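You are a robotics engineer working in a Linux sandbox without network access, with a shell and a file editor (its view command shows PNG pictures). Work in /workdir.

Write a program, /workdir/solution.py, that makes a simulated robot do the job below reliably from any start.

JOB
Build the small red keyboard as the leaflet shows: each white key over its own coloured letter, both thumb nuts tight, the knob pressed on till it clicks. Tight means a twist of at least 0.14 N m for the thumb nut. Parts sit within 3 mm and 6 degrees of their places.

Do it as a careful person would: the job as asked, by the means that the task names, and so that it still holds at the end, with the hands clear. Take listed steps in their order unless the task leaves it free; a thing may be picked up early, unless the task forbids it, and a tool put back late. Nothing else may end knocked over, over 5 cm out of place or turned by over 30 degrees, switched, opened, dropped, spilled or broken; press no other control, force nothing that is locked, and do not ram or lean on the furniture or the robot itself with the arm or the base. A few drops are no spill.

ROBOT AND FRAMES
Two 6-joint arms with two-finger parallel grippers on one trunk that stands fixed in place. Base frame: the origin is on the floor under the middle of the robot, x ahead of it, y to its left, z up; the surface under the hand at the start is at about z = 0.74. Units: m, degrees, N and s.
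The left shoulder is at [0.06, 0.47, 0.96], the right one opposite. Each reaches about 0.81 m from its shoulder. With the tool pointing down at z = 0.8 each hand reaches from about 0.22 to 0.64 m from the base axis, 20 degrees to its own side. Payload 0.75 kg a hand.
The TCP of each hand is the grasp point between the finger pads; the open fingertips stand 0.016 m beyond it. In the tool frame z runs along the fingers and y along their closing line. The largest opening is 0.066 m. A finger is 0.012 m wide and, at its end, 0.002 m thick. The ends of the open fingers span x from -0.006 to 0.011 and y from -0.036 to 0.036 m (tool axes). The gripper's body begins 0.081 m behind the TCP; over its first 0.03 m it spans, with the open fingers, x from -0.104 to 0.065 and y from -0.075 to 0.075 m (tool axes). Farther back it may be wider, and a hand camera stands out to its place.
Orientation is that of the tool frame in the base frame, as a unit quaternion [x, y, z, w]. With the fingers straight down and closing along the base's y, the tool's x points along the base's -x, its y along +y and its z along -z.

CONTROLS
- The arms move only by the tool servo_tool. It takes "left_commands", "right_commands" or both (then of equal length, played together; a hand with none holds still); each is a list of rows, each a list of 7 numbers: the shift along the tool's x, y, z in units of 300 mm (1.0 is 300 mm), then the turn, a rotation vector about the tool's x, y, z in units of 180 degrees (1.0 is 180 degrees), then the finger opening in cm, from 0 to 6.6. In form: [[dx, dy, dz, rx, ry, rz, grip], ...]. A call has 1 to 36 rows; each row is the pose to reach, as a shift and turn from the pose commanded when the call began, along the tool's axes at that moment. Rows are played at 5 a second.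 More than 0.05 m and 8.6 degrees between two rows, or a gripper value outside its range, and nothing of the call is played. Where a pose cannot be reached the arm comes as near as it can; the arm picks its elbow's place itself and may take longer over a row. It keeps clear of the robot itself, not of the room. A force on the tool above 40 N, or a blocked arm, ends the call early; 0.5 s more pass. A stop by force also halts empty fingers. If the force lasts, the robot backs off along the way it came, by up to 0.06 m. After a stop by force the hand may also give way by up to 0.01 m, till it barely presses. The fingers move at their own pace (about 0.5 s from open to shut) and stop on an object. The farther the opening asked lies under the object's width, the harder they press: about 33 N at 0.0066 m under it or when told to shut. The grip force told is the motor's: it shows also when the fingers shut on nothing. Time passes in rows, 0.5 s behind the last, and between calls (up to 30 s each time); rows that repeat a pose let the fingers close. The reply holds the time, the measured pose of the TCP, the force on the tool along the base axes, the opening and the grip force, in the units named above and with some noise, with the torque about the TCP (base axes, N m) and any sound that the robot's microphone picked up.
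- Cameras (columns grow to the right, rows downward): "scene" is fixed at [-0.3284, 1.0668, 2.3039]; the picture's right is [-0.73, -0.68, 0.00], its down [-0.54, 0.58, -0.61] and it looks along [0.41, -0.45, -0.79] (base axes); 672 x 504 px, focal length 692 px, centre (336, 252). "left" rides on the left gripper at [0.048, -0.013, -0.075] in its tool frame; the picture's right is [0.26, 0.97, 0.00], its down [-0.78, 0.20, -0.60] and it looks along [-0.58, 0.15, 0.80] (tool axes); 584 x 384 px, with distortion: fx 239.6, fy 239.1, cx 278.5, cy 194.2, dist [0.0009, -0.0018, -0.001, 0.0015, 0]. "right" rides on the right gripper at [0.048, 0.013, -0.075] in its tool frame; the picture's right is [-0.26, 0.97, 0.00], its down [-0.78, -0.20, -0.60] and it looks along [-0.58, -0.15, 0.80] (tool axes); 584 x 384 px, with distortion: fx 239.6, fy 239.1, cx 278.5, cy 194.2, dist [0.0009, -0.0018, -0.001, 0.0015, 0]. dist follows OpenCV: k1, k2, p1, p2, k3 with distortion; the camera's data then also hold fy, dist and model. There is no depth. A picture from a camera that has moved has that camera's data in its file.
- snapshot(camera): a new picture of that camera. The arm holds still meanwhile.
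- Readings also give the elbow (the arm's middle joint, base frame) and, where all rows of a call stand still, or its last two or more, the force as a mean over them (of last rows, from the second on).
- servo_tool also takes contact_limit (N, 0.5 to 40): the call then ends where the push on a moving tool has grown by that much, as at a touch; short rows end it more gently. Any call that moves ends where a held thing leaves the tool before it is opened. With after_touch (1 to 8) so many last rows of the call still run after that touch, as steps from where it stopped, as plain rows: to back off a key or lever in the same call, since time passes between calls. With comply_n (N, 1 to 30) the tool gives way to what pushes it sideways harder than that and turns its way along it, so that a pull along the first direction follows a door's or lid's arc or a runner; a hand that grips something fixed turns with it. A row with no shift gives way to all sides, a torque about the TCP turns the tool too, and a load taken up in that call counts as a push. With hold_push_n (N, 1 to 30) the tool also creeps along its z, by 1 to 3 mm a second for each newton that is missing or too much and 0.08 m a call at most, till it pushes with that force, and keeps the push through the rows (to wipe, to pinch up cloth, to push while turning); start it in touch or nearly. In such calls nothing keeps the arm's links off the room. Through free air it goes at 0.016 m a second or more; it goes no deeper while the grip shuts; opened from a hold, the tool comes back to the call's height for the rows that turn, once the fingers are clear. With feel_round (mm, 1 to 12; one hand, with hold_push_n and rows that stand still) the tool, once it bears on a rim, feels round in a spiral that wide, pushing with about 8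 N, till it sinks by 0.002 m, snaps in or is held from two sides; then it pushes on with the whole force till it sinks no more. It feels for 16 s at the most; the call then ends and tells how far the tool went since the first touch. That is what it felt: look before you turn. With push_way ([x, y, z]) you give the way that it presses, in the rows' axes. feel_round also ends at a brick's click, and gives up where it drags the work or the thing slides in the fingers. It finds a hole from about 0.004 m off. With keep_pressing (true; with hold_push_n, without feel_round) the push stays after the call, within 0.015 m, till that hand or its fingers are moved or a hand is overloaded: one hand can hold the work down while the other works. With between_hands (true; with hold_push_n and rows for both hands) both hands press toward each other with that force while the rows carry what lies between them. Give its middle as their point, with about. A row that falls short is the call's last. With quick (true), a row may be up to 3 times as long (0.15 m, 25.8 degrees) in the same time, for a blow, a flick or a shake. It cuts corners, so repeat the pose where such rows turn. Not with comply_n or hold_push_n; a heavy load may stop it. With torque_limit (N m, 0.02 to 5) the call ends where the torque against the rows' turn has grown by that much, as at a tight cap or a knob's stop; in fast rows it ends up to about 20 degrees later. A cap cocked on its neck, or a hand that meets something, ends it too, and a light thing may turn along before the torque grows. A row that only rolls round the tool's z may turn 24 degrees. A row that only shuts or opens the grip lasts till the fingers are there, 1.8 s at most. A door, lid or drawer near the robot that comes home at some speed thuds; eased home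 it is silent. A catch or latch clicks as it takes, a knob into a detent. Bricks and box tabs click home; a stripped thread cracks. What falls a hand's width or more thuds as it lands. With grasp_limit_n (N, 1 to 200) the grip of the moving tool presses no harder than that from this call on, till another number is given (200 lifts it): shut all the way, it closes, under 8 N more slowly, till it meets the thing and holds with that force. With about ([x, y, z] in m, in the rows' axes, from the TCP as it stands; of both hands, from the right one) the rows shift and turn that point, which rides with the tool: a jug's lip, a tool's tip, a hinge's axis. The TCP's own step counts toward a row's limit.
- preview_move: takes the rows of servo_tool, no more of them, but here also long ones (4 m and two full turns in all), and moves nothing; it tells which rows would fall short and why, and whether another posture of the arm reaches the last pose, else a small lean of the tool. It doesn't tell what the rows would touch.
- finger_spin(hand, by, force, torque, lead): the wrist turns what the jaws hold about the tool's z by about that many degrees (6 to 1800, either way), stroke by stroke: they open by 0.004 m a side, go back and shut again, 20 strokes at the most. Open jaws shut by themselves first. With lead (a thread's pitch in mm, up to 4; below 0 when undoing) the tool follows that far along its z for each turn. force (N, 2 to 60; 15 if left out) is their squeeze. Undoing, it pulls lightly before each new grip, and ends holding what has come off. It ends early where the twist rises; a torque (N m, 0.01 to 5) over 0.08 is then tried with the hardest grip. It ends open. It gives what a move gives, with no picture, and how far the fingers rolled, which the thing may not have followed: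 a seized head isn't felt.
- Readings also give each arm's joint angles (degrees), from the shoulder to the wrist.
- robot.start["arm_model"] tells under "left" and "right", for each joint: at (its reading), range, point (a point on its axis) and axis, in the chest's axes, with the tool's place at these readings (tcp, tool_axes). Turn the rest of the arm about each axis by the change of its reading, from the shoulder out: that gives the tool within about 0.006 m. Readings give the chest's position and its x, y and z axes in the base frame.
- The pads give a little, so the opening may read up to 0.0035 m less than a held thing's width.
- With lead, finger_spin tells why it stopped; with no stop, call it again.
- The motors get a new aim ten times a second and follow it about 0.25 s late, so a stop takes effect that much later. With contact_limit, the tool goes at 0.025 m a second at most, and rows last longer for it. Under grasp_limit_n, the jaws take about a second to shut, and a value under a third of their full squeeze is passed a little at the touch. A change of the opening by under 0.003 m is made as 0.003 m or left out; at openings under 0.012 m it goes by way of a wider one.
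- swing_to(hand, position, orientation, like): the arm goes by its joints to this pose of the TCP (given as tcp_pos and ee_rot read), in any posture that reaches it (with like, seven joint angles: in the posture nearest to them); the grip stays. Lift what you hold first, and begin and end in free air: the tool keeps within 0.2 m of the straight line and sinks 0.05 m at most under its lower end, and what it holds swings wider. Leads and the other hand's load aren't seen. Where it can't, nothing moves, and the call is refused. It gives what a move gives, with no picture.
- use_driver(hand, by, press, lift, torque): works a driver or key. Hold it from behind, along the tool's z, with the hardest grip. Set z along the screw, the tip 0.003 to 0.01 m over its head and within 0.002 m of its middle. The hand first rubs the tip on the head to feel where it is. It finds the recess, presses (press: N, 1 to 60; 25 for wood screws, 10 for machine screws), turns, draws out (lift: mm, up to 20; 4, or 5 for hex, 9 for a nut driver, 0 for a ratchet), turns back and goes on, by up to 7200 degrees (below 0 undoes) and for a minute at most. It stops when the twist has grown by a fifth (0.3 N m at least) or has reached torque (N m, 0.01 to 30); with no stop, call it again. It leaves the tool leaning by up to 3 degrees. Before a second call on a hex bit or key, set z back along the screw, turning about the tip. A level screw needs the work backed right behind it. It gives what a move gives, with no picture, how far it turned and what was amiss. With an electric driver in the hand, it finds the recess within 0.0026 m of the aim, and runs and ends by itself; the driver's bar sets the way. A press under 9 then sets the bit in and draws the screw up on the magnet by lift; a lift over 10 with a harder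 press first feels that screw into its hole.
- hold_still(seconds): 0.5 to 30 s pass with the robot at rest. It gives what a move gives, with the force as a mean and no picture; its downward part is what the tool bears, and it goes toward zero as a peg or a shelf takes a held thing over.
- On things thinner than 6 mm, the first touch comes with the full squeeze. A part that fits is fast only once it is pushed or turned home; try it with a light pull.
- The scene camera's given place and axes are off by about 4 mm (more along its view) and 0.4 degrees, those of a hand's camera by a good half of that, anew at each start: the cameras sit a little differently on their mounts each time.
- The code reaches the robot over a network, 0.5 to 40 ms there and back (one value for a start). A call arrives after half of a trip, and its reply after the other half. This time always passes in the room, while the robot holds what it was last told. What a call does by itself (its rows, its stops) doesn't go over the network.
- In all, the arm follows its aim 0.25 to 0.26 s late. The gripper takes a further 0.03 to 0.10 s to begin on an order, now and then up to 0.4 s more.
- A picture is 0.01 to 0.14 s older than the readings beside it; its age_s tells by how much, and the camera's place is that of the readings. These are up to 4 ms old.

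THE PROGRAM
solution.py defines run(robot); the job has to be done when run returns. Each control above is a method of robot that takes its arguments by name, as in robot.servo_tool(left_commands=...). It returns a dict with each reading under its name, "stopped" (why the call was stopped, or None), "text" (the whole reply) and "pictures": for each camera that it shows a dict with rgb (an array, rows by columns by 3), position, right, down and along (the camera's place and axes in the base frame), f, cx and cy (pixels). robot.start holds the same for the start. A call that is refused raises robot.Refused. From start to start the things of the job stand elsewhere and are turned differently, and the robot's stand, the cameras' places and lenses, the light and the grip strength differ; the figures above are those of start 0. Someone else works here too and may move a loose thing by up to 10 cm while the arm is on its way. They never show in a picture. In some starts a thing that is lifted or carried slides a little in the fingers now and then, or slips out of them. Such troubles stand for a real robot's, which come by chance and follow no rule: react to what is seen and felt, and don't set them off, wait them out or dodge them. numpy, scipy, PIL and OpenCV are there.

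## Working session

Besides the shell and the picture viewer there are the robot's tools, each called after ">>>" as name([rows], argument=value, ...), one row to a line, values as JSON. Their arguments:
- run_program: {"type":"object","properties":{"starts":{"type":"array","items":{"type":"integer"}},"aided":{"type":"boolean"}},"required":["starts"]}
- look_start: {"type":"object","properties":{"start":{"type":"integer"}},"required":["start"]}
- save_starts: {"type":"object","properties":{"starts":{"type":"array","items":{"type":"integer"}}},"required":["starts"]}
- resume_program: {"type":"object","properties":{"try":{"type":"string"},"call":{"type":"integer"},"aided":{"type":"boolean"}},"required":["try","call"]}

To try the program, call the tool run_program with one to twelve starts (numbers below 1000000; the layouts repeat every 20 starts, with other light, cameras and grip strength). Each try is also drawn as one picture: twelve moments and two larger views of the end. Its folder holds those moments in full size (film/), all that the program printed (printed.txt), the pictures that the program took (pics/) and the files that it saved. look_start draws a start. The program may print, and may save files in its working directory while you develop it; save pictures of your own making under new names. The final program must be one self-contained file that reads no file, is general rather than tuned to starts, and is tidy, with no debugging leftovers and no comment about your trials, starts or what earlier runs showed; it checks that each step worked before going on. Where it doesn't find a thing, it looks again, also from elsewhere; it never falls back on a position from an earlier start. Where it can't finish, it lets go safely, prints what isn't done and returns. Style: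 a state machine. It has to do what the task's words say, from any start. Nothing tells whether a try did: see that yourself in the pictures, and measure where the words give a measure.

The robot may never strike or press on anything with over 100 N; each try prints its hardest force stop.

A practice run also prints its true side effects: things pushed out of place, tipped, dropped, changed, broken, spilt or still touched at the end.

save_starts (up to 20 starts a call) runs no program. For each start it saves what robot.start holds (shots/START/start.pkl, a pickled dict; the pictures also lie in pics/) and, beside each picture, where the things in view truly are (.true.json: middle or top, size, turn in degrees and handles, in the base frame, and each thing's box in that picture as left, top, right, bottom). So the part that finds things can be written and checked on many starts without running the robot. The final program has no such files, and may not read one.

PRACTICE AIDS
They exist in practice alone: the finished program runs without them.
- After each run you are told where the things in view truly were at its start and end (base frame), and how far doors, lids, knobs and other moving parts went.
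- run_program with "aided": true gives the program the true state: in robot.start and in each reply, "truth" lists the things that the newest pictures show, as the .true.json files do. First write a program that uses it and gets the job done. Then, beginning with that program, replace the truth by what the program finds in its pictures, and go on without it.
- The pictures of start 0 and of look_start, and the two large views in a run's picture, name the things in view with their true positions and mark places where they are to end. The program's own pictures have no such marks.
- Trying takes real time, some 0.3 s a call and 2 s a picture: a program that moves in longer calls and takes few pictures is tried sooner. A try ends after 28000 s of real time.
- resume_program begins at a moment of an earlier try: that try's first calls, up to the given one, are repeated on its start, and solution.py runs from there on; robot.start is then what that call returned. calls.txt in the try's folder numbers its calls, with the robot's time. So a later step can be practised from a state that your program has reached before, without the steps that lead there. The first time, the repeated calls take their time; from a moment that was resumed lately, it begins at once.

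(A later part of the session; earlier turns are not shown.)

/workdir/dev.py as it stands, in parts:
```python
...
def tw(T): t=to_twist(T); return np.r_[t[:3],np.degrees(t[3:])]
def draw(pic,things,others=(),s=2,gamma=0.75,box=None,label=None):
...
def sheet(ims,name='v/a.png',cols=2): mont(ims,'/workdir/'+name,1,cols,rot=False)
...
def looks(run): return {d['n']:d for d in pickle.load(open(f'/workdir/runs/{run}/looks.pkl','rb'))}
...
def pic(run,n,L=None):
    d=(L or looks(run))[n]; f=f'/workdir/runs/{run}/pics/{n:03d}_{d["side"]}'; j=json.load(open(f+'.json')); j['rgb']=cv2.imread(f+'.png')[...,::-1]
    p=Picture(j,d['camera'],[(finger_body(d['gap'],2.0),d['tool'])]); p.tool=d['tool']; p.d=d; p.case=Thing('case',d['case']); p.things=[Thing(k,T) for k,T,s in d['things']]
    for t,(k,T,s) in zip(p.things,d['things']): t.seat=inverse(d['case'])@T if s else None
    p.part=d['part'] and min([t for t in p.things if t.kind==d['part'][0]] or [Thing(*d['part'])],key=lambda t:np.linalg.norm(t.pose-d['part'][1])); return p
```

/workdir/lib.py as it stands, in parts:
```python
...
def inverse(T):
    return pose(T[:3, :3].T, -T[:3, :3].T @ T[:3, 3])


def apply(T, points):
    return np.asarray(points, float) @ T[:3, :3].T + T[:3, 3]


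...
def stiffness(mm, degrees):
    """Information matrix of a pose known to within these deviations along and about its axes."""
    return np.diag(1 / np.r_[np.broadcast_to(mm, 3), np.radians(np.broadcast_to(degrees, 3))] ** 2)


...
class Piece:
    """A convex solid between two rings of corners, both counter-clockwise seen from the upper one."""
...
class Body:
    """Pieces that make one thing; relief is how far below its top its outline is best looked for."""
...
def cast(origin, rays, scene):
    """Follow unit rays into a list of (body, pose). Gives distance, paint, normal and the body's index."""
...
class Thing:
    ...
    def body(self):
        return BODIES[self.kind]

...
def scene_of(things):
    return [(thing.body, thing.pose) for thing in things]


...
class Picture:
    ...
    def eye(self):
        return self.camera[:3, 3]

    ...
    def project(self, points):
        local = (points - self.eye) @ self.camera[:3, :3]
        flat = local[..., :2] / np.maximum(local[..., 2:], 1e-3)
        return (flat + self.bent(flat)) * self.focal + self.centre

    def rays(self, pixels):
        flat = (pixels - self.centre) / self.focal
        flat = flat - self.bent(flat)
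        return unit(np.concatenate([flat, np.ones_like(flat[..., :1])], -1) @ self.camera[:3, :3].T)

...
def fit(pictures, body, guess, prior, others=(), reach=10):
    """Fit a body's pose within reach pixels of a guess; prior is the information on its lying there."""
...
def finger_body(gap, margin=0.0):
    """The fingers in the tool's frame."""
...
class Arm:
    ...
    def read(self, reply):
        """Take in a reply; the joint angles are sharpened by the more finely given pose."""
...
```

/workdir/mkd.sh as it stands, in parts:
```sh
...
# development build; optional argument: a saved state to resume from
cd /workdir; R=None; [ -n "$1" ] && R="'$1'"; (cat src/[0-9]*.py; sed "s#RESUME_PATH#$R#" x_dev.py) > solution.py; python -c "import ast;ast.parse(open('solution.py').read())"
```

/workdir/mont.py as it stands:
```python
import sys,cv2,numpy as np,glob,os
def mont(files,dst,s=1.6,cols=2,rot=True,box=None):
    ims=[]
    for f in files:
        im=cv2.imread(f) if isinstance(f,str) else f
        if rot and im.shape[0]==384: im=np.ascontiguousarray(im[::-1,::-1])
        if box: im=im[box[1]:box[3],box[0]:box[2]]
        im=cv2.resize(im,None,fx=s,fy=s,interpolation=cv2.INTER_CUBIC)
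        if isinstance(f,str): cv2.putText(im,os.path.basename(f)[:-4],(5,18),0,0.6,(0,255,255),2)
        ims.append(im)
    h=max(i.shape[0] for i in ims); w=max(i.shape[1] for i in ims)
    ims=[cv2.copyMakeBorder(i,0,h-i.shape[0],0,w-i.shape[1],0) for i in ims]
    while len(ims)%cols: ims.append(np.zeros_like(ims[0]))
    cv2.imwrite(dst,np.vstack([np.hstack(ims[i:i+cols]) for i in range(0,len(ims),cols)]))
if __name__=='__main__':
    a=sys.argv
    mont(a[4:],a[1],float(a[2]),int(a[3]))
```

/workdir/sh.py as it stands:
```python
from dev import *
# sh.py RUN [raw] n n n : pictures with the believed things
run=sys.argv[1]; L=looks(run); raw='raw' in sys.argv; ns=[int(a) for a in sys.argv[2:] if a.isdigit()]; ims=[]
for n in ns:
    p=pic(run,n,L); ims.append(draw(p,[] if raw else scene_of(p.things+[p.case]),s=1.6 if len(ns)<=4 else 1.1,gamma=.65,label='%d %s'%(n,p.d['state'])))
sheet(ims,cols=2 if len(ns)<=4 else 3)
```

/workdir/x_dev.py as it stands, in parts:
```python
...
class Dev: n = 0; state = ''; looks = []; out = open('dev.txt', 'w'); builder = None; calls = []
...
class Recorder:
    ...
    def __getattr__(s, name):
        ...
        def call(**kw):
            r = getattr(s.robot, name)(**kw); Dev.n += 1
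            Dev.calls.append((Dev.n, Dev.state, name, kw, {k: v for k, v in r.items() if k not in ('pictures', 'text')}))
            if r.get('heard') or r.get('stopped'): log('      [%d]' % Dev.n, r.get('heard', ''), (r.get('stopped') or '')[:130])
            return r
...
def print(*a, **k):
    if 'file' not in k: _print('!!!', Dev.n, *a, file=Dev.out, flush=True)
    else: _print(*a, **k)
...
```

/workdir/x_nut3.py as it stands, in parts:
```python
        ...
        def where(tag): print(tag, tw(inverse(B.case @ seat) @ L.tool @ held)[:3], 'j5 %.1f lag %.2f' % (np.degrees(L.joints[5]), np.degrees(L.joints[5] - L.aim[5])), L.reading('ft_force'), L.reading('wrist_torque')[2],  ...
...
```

View /workdir/v/a.png

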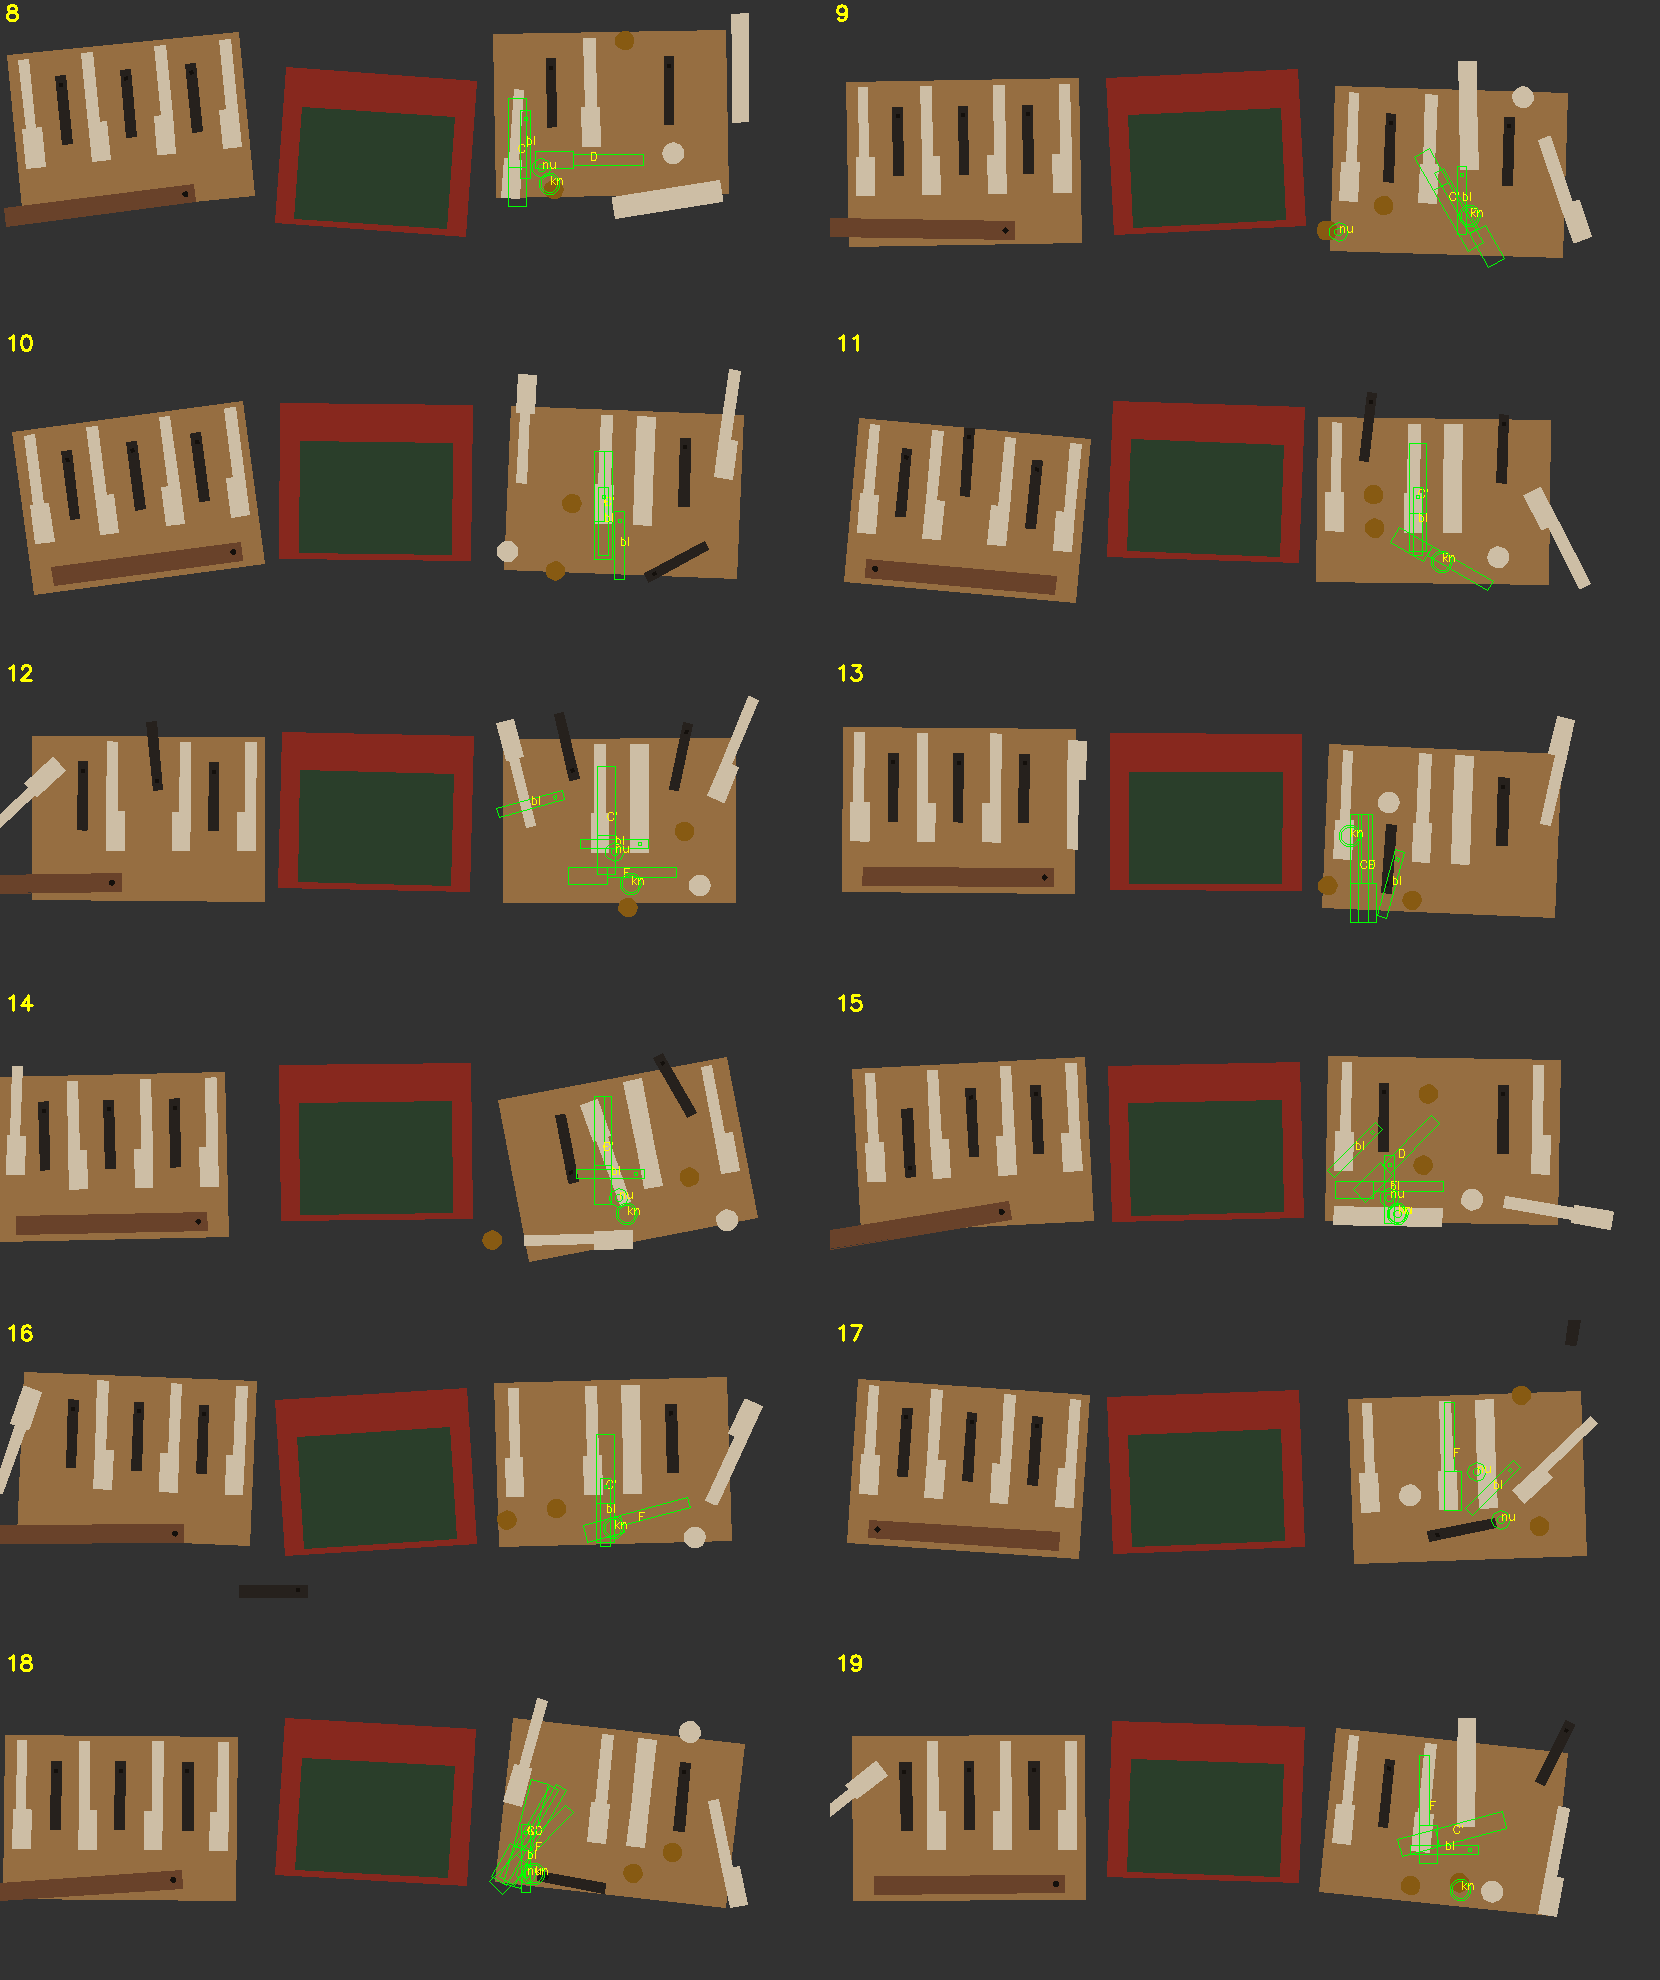

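```bash
cd /workdir && ls runs/025_start10/pics/*.png | xargs -n1 basename | tr '\n' ' ' | cut -c1-1700; echo; python -c "
from dev import *
print(list(looks('025_start10')))"; tail -2 runs/025_start10/calls.txt; ls -l --time-style=+%T runs/025_start10/state_* | awk '{print $6,$7}' | sed 's#runs.*/##' | sort | tr '\n' ' '
```

```text
000_left.png 000_right.png 000_scene.png 005_left.png 008_left.png 012_left.png 016_left.png 019_left.png 024_left.png 028_left.png 033_left.png 038_left.png 043_right.png 047_right.png 052_right.png 056_right.png 062_left.png 066_left.png 069_left.png 073_left.png 077_left.png 082_left.png 086_left.png 090_left.png 095_left.png 100_right.png 105_right.png 110_right.png 114_right.png 118_left.png 122_left.png 125_left.png 128_left.png 132_left.png 135_left.png 138_right.png 142_right.png 145_right.png 148_right.png 151_right.png 155_right.png 158_right.png 163_right.png 166_right.png 171_right.png 175_left.png 179_left.png 192_left.png 201_left.png 208_left.png 211_left.png 215_left.png 228_left.png 235_left.png 241_left.png 244_left.png 249_left.png 258_left.png 265_left.png 271_left.png 274_right.png 278_right.png 290_right.png 300_left.png 304_left.png 315_left.png 321_left.png 328_left.png 332_left.png 336_left.png 347_left.png 354_left.png 360_left.png 363_left.png 369_left.png 380_left.png 388_left.png 394_left.png 397_left.png 401_left.png 414_left.png 420_left.png 426_left.png 431_right.png 435_right.png 444_right.png 454_left.png 458_left.png 470_left.png 478_left.png 484_left.png 488_left.png 492_left.png 502_left.png 511_left.png 517_left.png 520_left.png 523_left.png 527_left.png 537_left.png 544_left.png 549_left.png 556_left.png 562_left.png 569_left.png 574_left.png 580_left.png 586_left.png 589_left.png 592_left.png 597_left.png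 606_left.png 612_left.png 617_left.png 633_left.png 639_left.png 644_left.png 652_left.png 659_left.png 667_left.png 680_left.png 692_left.png 701_left.png 

[4, 7, 10, 13, 16, 20, 23, 27, 31, 35, 38, 42, 45, 50, 53, 56, 59, 62, 66, 69, 73, 77, 81, 85, 89, 92, 96, 99, 102, 105, 108, 111, 114, 117, 120, 123, 126, 129, 132, 136, 139, 143, 146, 150, 162, 170, 176, 179, 183, 195, 201, 207, 210, 214, 223, 229, 235, 238, 242, 253, 262, 266, 276, 282, 288, 292, 296, 306, 313, 319, 322, 327, 338, 345, 351, 354, 358, 370, 376, 382, 386, 390, 399, 408, 412, 424, 431, 437, 441, 445, 454, 463, 469, 472, 475, 479, 488, 495, 500, 507, 512, 519, 524, 530, 536, 539, 542, 546, 555, 561, 566, 581, 587, 592, 600, 607, 614, 627, 639, 647]
650 1058.1 s servo_tool
651 1060.2 s servo_tool
06:24:56 state_45.pkl 06:28:05 state_92.pkl 06:31:14 state_143.pkl 06:34:13 state_176.pkl 06:36:01 state_207.pkl 06:37:30 state_235.pkl 06:38:49 state_257.pkl 06:40:35 state_288.pkl 06:42:23 state_319.pkl 06:44:31 state_351.pkl 06:46:27 state_382.pkl 06:47:47 state_403.pkl 06:50:06 state_437.pkl 06:52:29 state_472.pkl 06:54:02 state_495.pkl 06:55:06 state_507.pkl 06:55:57 state_519.pkl 06:57:06 state_539.pkl 06:57:43 state_561.pkl 06:58:27 state_576.pkl 06:58:48 state_587.pkl 06:59:09 state_595.pkl 06:59:27 state_602.pkl 06:59:43 state_609.pkl 07:00:34 state_622.pkl 07:01:05 state_634.pkl 07:01:24 state_642.pkl 07:01:37 state_649.pkl 
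```

```bash
cd /workdir && python - <<'E'
s=open('dev.py').read()
s=s.replace("""    d=(L or looks(run))[n]; f=f'/workdir/runs/{run}/pics/{n:03d}_{d["side"]}'; j=""","""    L=L or looks(run); d=L[n]; fs=sorted(glob.glob(f'/workdir/runs/{run}/pics/*.png'),key=lambda f:int(os.path.basename(f).split('_')[0])); f=fs[list(L).index(n)-len(L)][:-4]; j=""")
open('dev.py','w').write(s)
s=open('x_dev.py').read()
s=s.replace("r = getattr(s.robot, name)(**kw); Dev.n += 1","t = time.time(); r = getattr(s.robot, name)(**kw); Dev.n += 1").replace("if k not in ('pictures', 'text')}))","if k not in ('pictures', 'text')}, time.time() - t))")
open('x_dev.py','w').write(s)
E
python sh.py 025_start10 454 463 469 472
```

```text
(no output)
```

View /workdir/v/a.png

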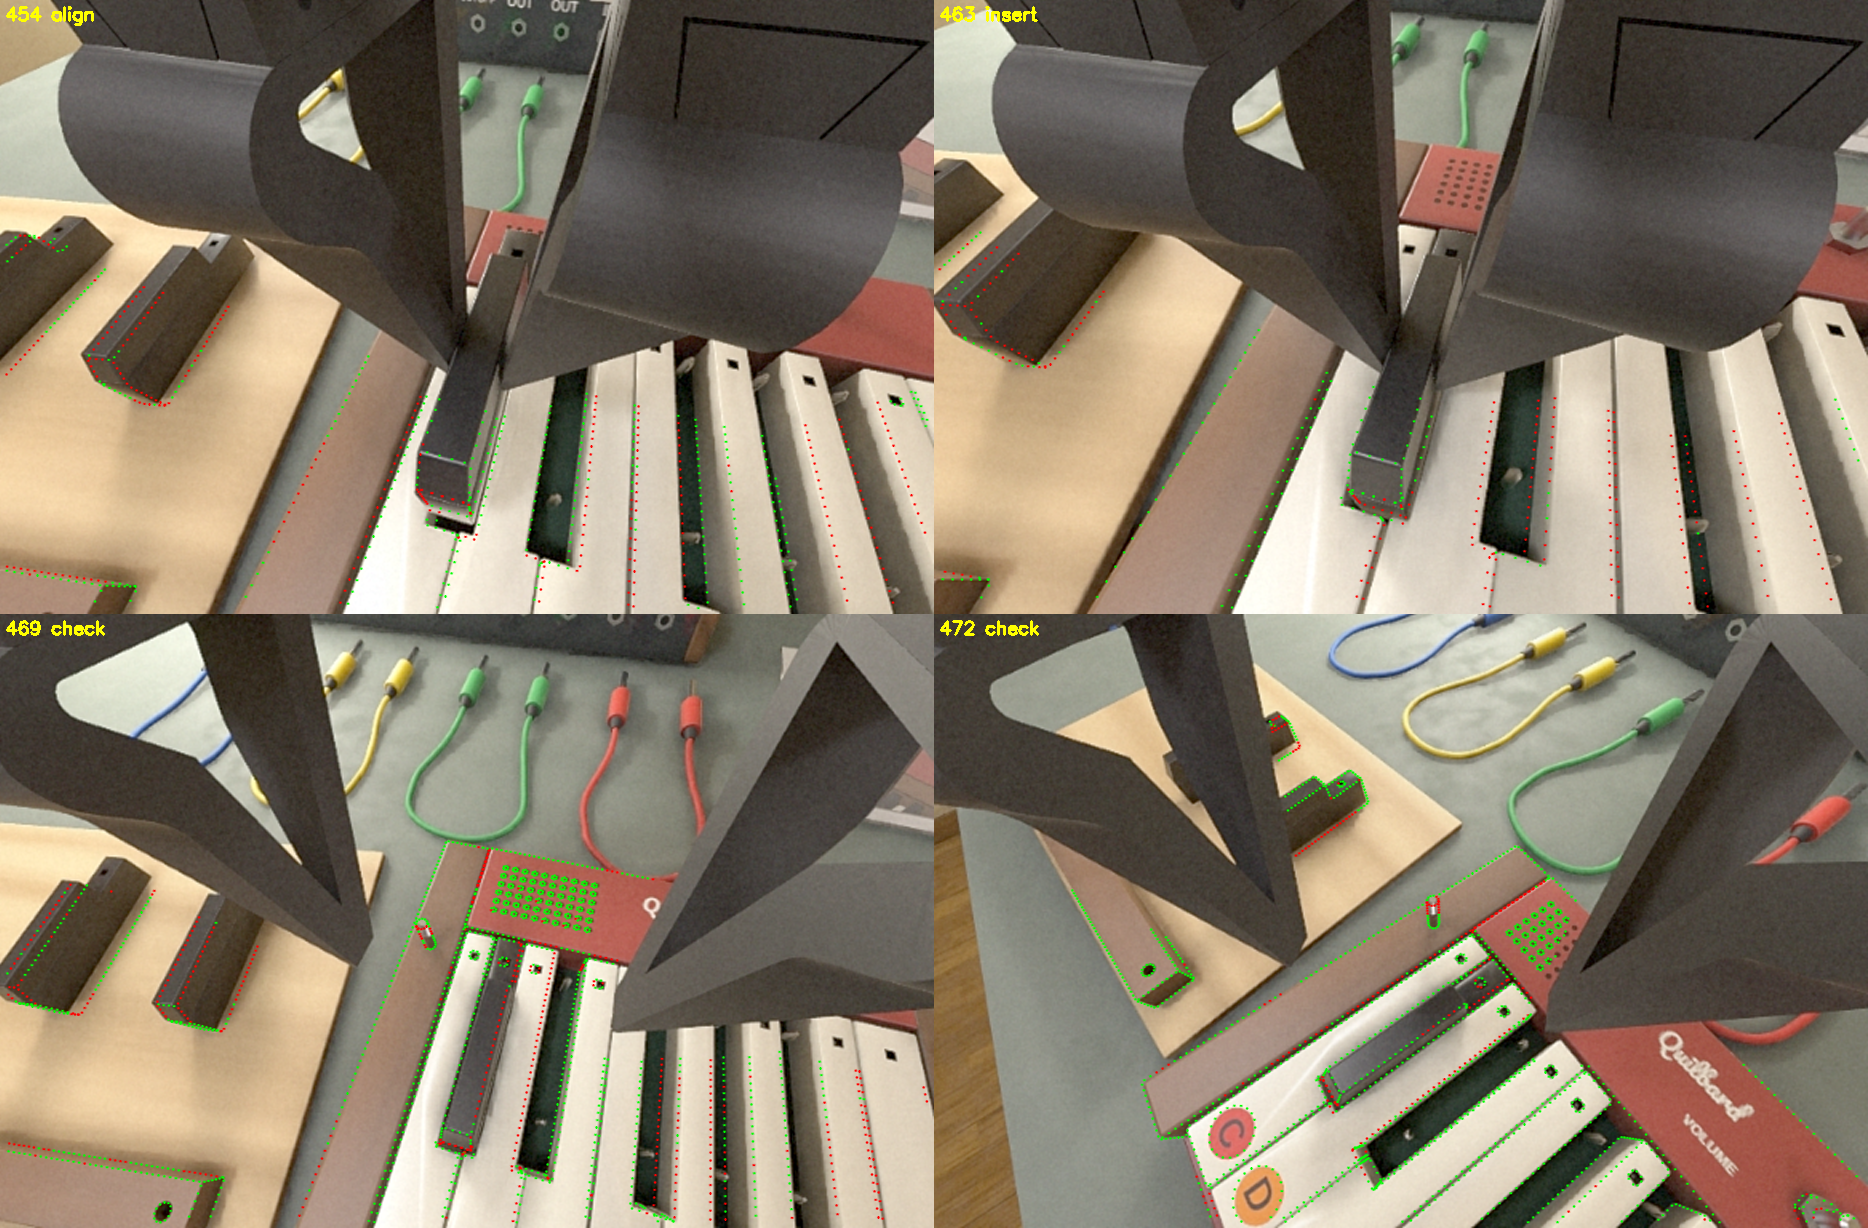

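```bash
cd /workdir && cat > t_b.py <<'E'
from dev import *
def crop(p,T,body,sc,label,r=100,s=3,raw=False):
    c=p.size-p.project(apply(T,body.centre)); c=np.clip(c,r,p.size-r); return draw(p,[] if raw else [(body,T)],sc,s=s,gamma=.55,box=(c[0]-r*.6,c[1]-r,c[0]+r*.6,c[1]+r),label=label)
if __name__=='__main__':
    run='025_start10'; L=looks(run); ims=[]; raw=[]
    for n in (445,454,463,469,472):
        p=pic(run,n,L); th=p.part; sc=scene_of(t for t in p.things+[p.case] if t is not th)
        f=fit([p],th.body,th.pose,stiffness(4,3),sc,10); t=fit([p],th.body,th.pose,stiffness(.5,.4),sc,5); print(n,f.score,tw(inverse(th.pose)@f.pose),t.score,tw(inverse(th.pose)@t.pose))
        ims.append(crop(p,f.pose,th.body,sc,n)); raw.append(crop(p,f.pose,th.body,sc,n,raw=True))
    sheet(raw+ims,cols=5)
E
python t_b.py
```

```text
445 0.7671561108431004 [ 1.22 -5.04 10.76 -7.95 -0.02  1.18] 0.6884865689153519 [-1.1   1.26 -0.23 -0.04  1.19 -0.15]
454 0.7783175447978616 [ 0.15 -0.34  2.46  1.2  -0.52  0.05] 0.7607140350107627 [-0.02 -0.4   0.41  0.28 -0.48 -0.08]
463 0.7706458584994043 [ 2.17  0.06  0.55  1.01 -3.1  -0.49] 0.7427495243510338 [ 0.27 -0.28 -0.13  0.06 -0.04  0.05]
469 0.7826240893309293 [-1.41 -2.11 10.75 -3.93  4.99  0.19] 0.5531109336889147 [-0.01 -0.13  0.36  0.04  0.23 -0.5 ]
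472 0.7716796796228473 [ 4.17 -1.29  3.87 -2.12 -4.93 -0.49] 0.6865760082484994 [ 0.8  -0.05  0.3   0.07  0.05 -0.85]
```

View /workdir/v/a.png

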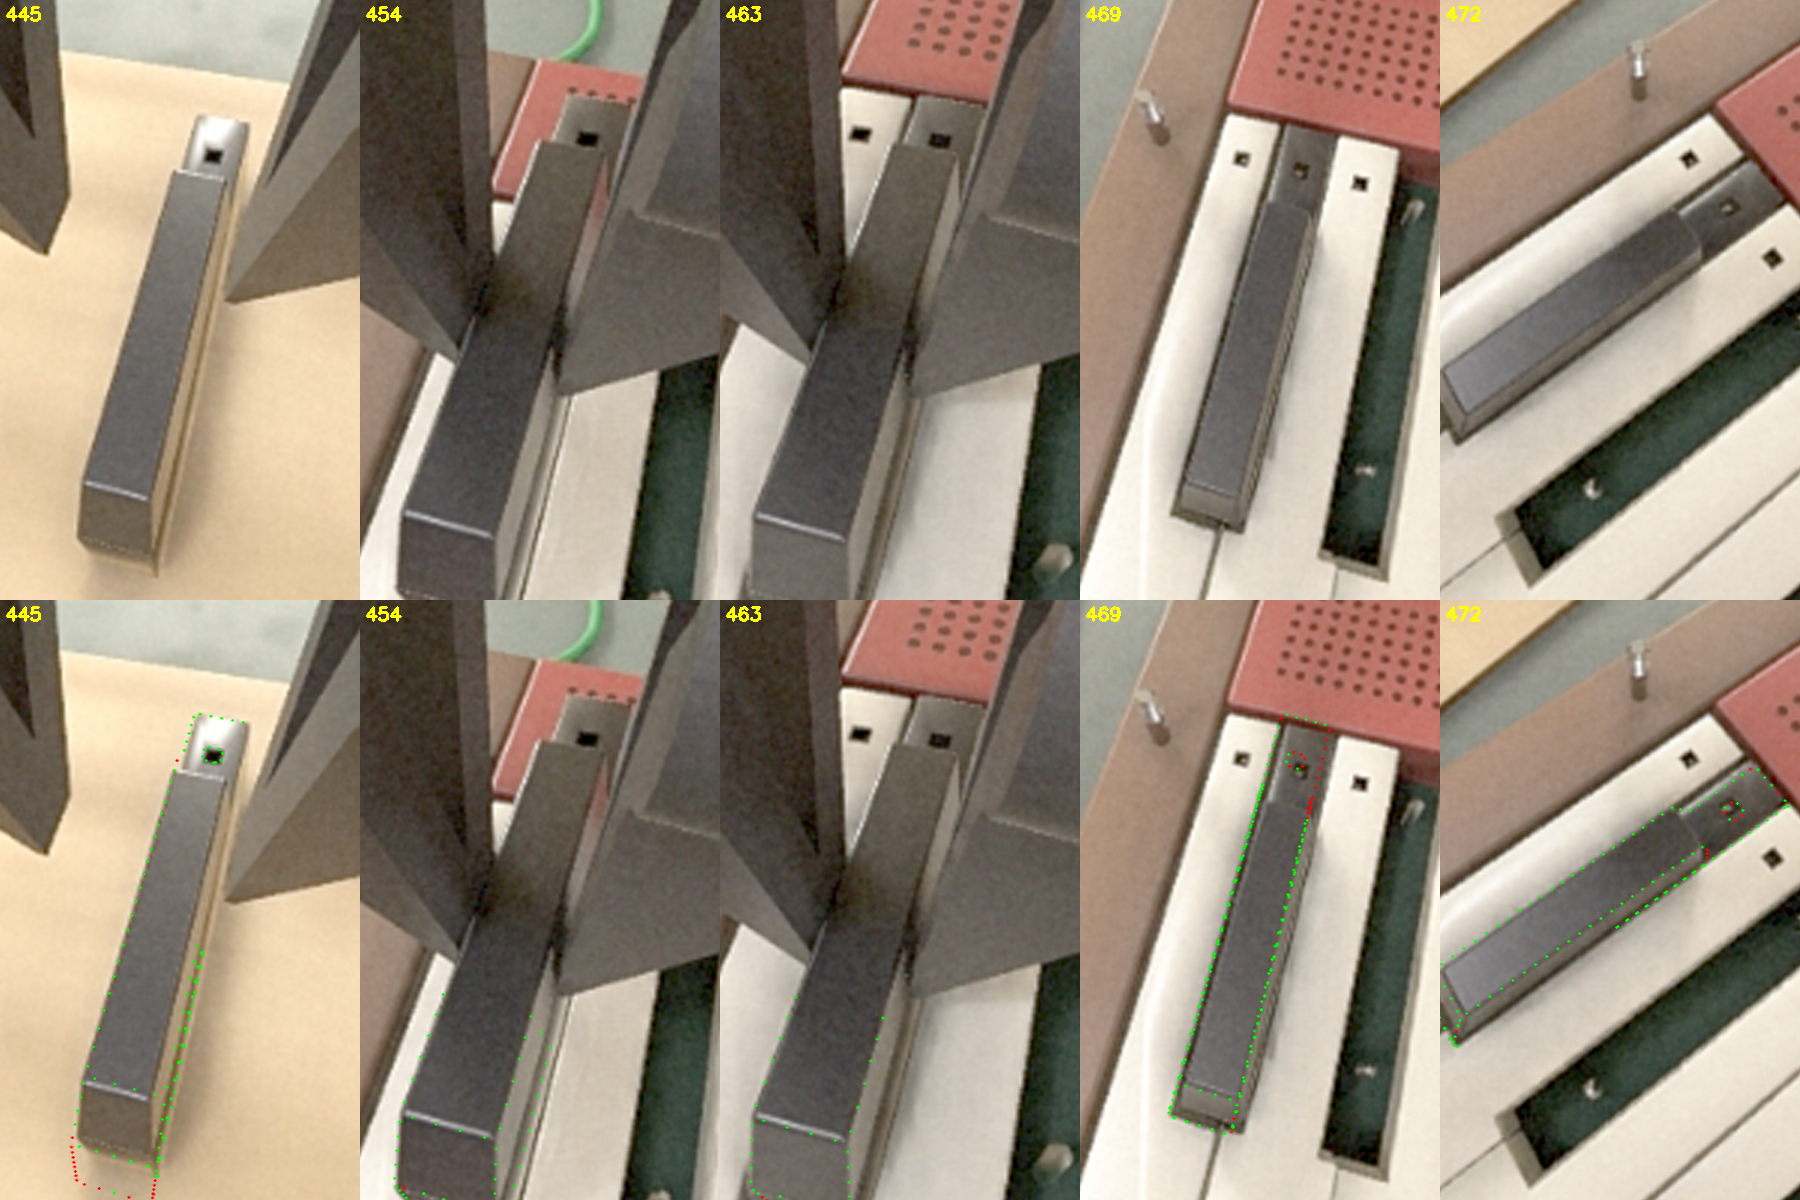

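```bash
cd /workdir && cat > t_f.py <<'E'
from dev import *
def outline(p,body,im,s,col):
    px=np.stack(np.meshgrid(np.arange(584*s)/s+.5/s-.5,np.arange(384*s)/s+.5/s-.5),-1); m=(cast(p.eye,p.rays(px).reshape(-1,3),[(body,p.tool)])[3]>=0).reshape(px.shape[:2])[::-1,::-1]
    cv2.drawContours(im,cv2.findContours(np.uint8(m).copy(),cv2.RETR_LIST,cv2.CHAIN_APPROX_NONE)[0],-1,col,1)
def show(items,make):
    ims=[]
    for run,n in items:
        p=pic(run,n); im=draw(p,[],s=2,gamma=.45,label='%d gap %.1f'%(n,p.d['gap']))
        for m,col in make: outline(p,m(p.d['gap']),im,2,col)
        ims.append(im[:600,100:1068])
    sheet(ims,cols=2)
if __name__=='__main__': show([('025_start10',454),('025_start10',162),('025_start10',253),('025_start10',469)],[(lambda g:finger_body(g,0),(0,255,0)),(lambda g:finger_body(g,2),(0,0,255))])
E
python t_f.py
```

```text
(no output)
```

View /workdir/v/a.png

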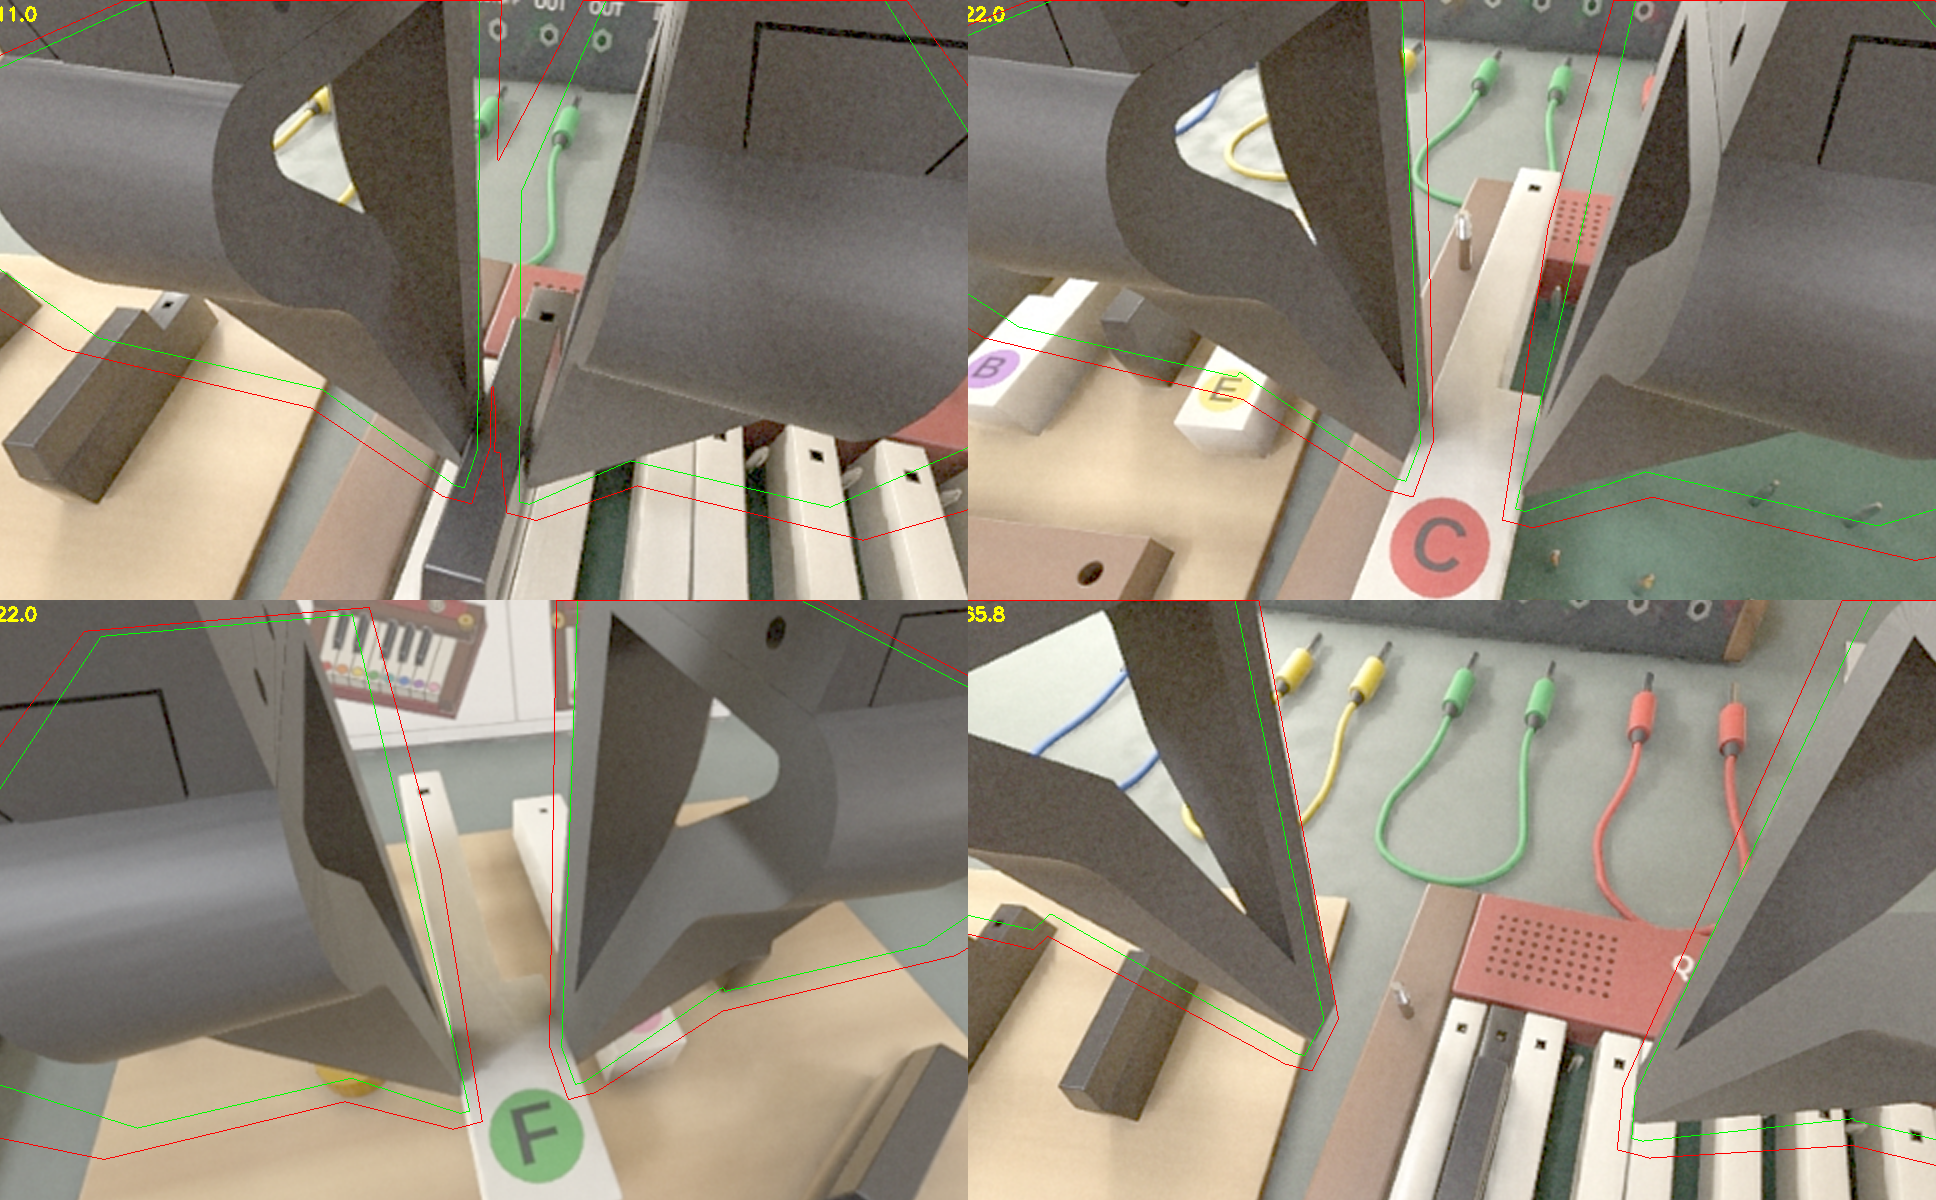

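```bash
cd /workdir && cat > t_f2.py <<'E'
from t_f import *
pts={454:((0,0),[(530,485),(560,380),(590,265),(625,150),(660,20),(630,458),(735,430),(860,440),(920,420),(965,370),(462,465),(478,430),(478,250),(476,20),(400,425),(330,378),(260,335),(195,295),(100,285)]),
162:((968,0),[(1523,497),(1560,370),(1600,255),(1650,100),(1685,5),(1660,467),(1800,435),(1935,465),(1405,462),(1423,420),(1412,200),(1402,5),(1280,378),(1150,300),(1050,280)]),
469:((968,600),[(1318,1040),(1337,995),(1300,820),(1258,605),(1150,950),(1000,875),(1636,1120),(1650,1060),(1760,840),(1845,690),(1895,610),(1800,1119),(1935,1115)]),
253:((0,600),[(462,1090),(420,960),(370,810),(305,625),(350,1065),(215,1040),(80,1062),(570,1080),(562,1030),(575,800),(585,605),(680,1000),(770,950),(840,902),(950,882)])}
P={n:pic('025_start10',n) for n in pts}
def mk(q,gap,m=0):
    out=[]
    for s in (1,-1):
        def ring(c,z): return [(x,s*(gap/2+y),z) for x,y in c[::s]]
        out+=[Piece(ring([(q[0],q[1]),(q[2],q[3]),(q[4],q[5]),(q[0],q[5])],-58),ring([(q[6],q[13]),(q[7],q[13]),(q[7],2),(q[6],2)],16),'finger',edges=None),
              Piece(ring([(0,q[8]),(q[9],q[8]),(q[9],q[10]),(0,q[10])],-58),ring([(0,q[14]),(q[11],q[14]),(q[11],q[10]),(0,q[10])],q[12]),'finger',edges=None)]
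    return Body(out)
def res(q):
    r=[]
    for n,(o,ps) in pts.items():
        p=P[n]; H=[cv2.convexHull(np.float32(p.project(apply(p.tool,pc.corners)))) for pc in mk(q,p.d['gap']).pieces]
        for x in ps:
            px=p.size-1-((np.array(x)-o+(100,0))/2-.25); r.append(max(cv2.pointPolygonTest(h,tuple(map(float,px)),True) for h in H))
    r=np.array(r); return np.r_[np.where(r<0,2*r,r),(q-q0)/4]
q0=np.array([-17,2,18,4,20,27,3,9,8,28,27,24,-40,0,8.]); s=least_squares(res,q0,diff_step=None,jac=lambda q:np.array([(res(q+.05*e)-res(q-.05*e))/.1 for e in np.eye(len(q))]).T); print(s.x.round(1)); print(s.fun[:-15].round())
show([('025_start10',n) for n in pts],[(lambda g:mk(s.x,g),(0,255,0))])
E
python t_f2.py
```

```text
[-31.4   8.3  15.9   6.8  23.6  33.3  -3.4   9.7   8.   22.7  29.4  24.3 -41.9   0.5   8.1]
[ 2.  2.  1.  1. -2.  2. -1.  1. -2.  2.  4.  2. -0. -7.  5.  5.  3.  3. -3.  1.  2.  2.  0.  2.  0.  0. -0.  3.  2.  0. -3.  6.  4. -2. -7. -2.  0.  1.  5.  1.  1.  4.
  1.  3.  7. -3. -9.  0.  2.  1.  2.  6.  2.  4. -7.  2.  3.  2.  3.  0.  5. -1.]
```

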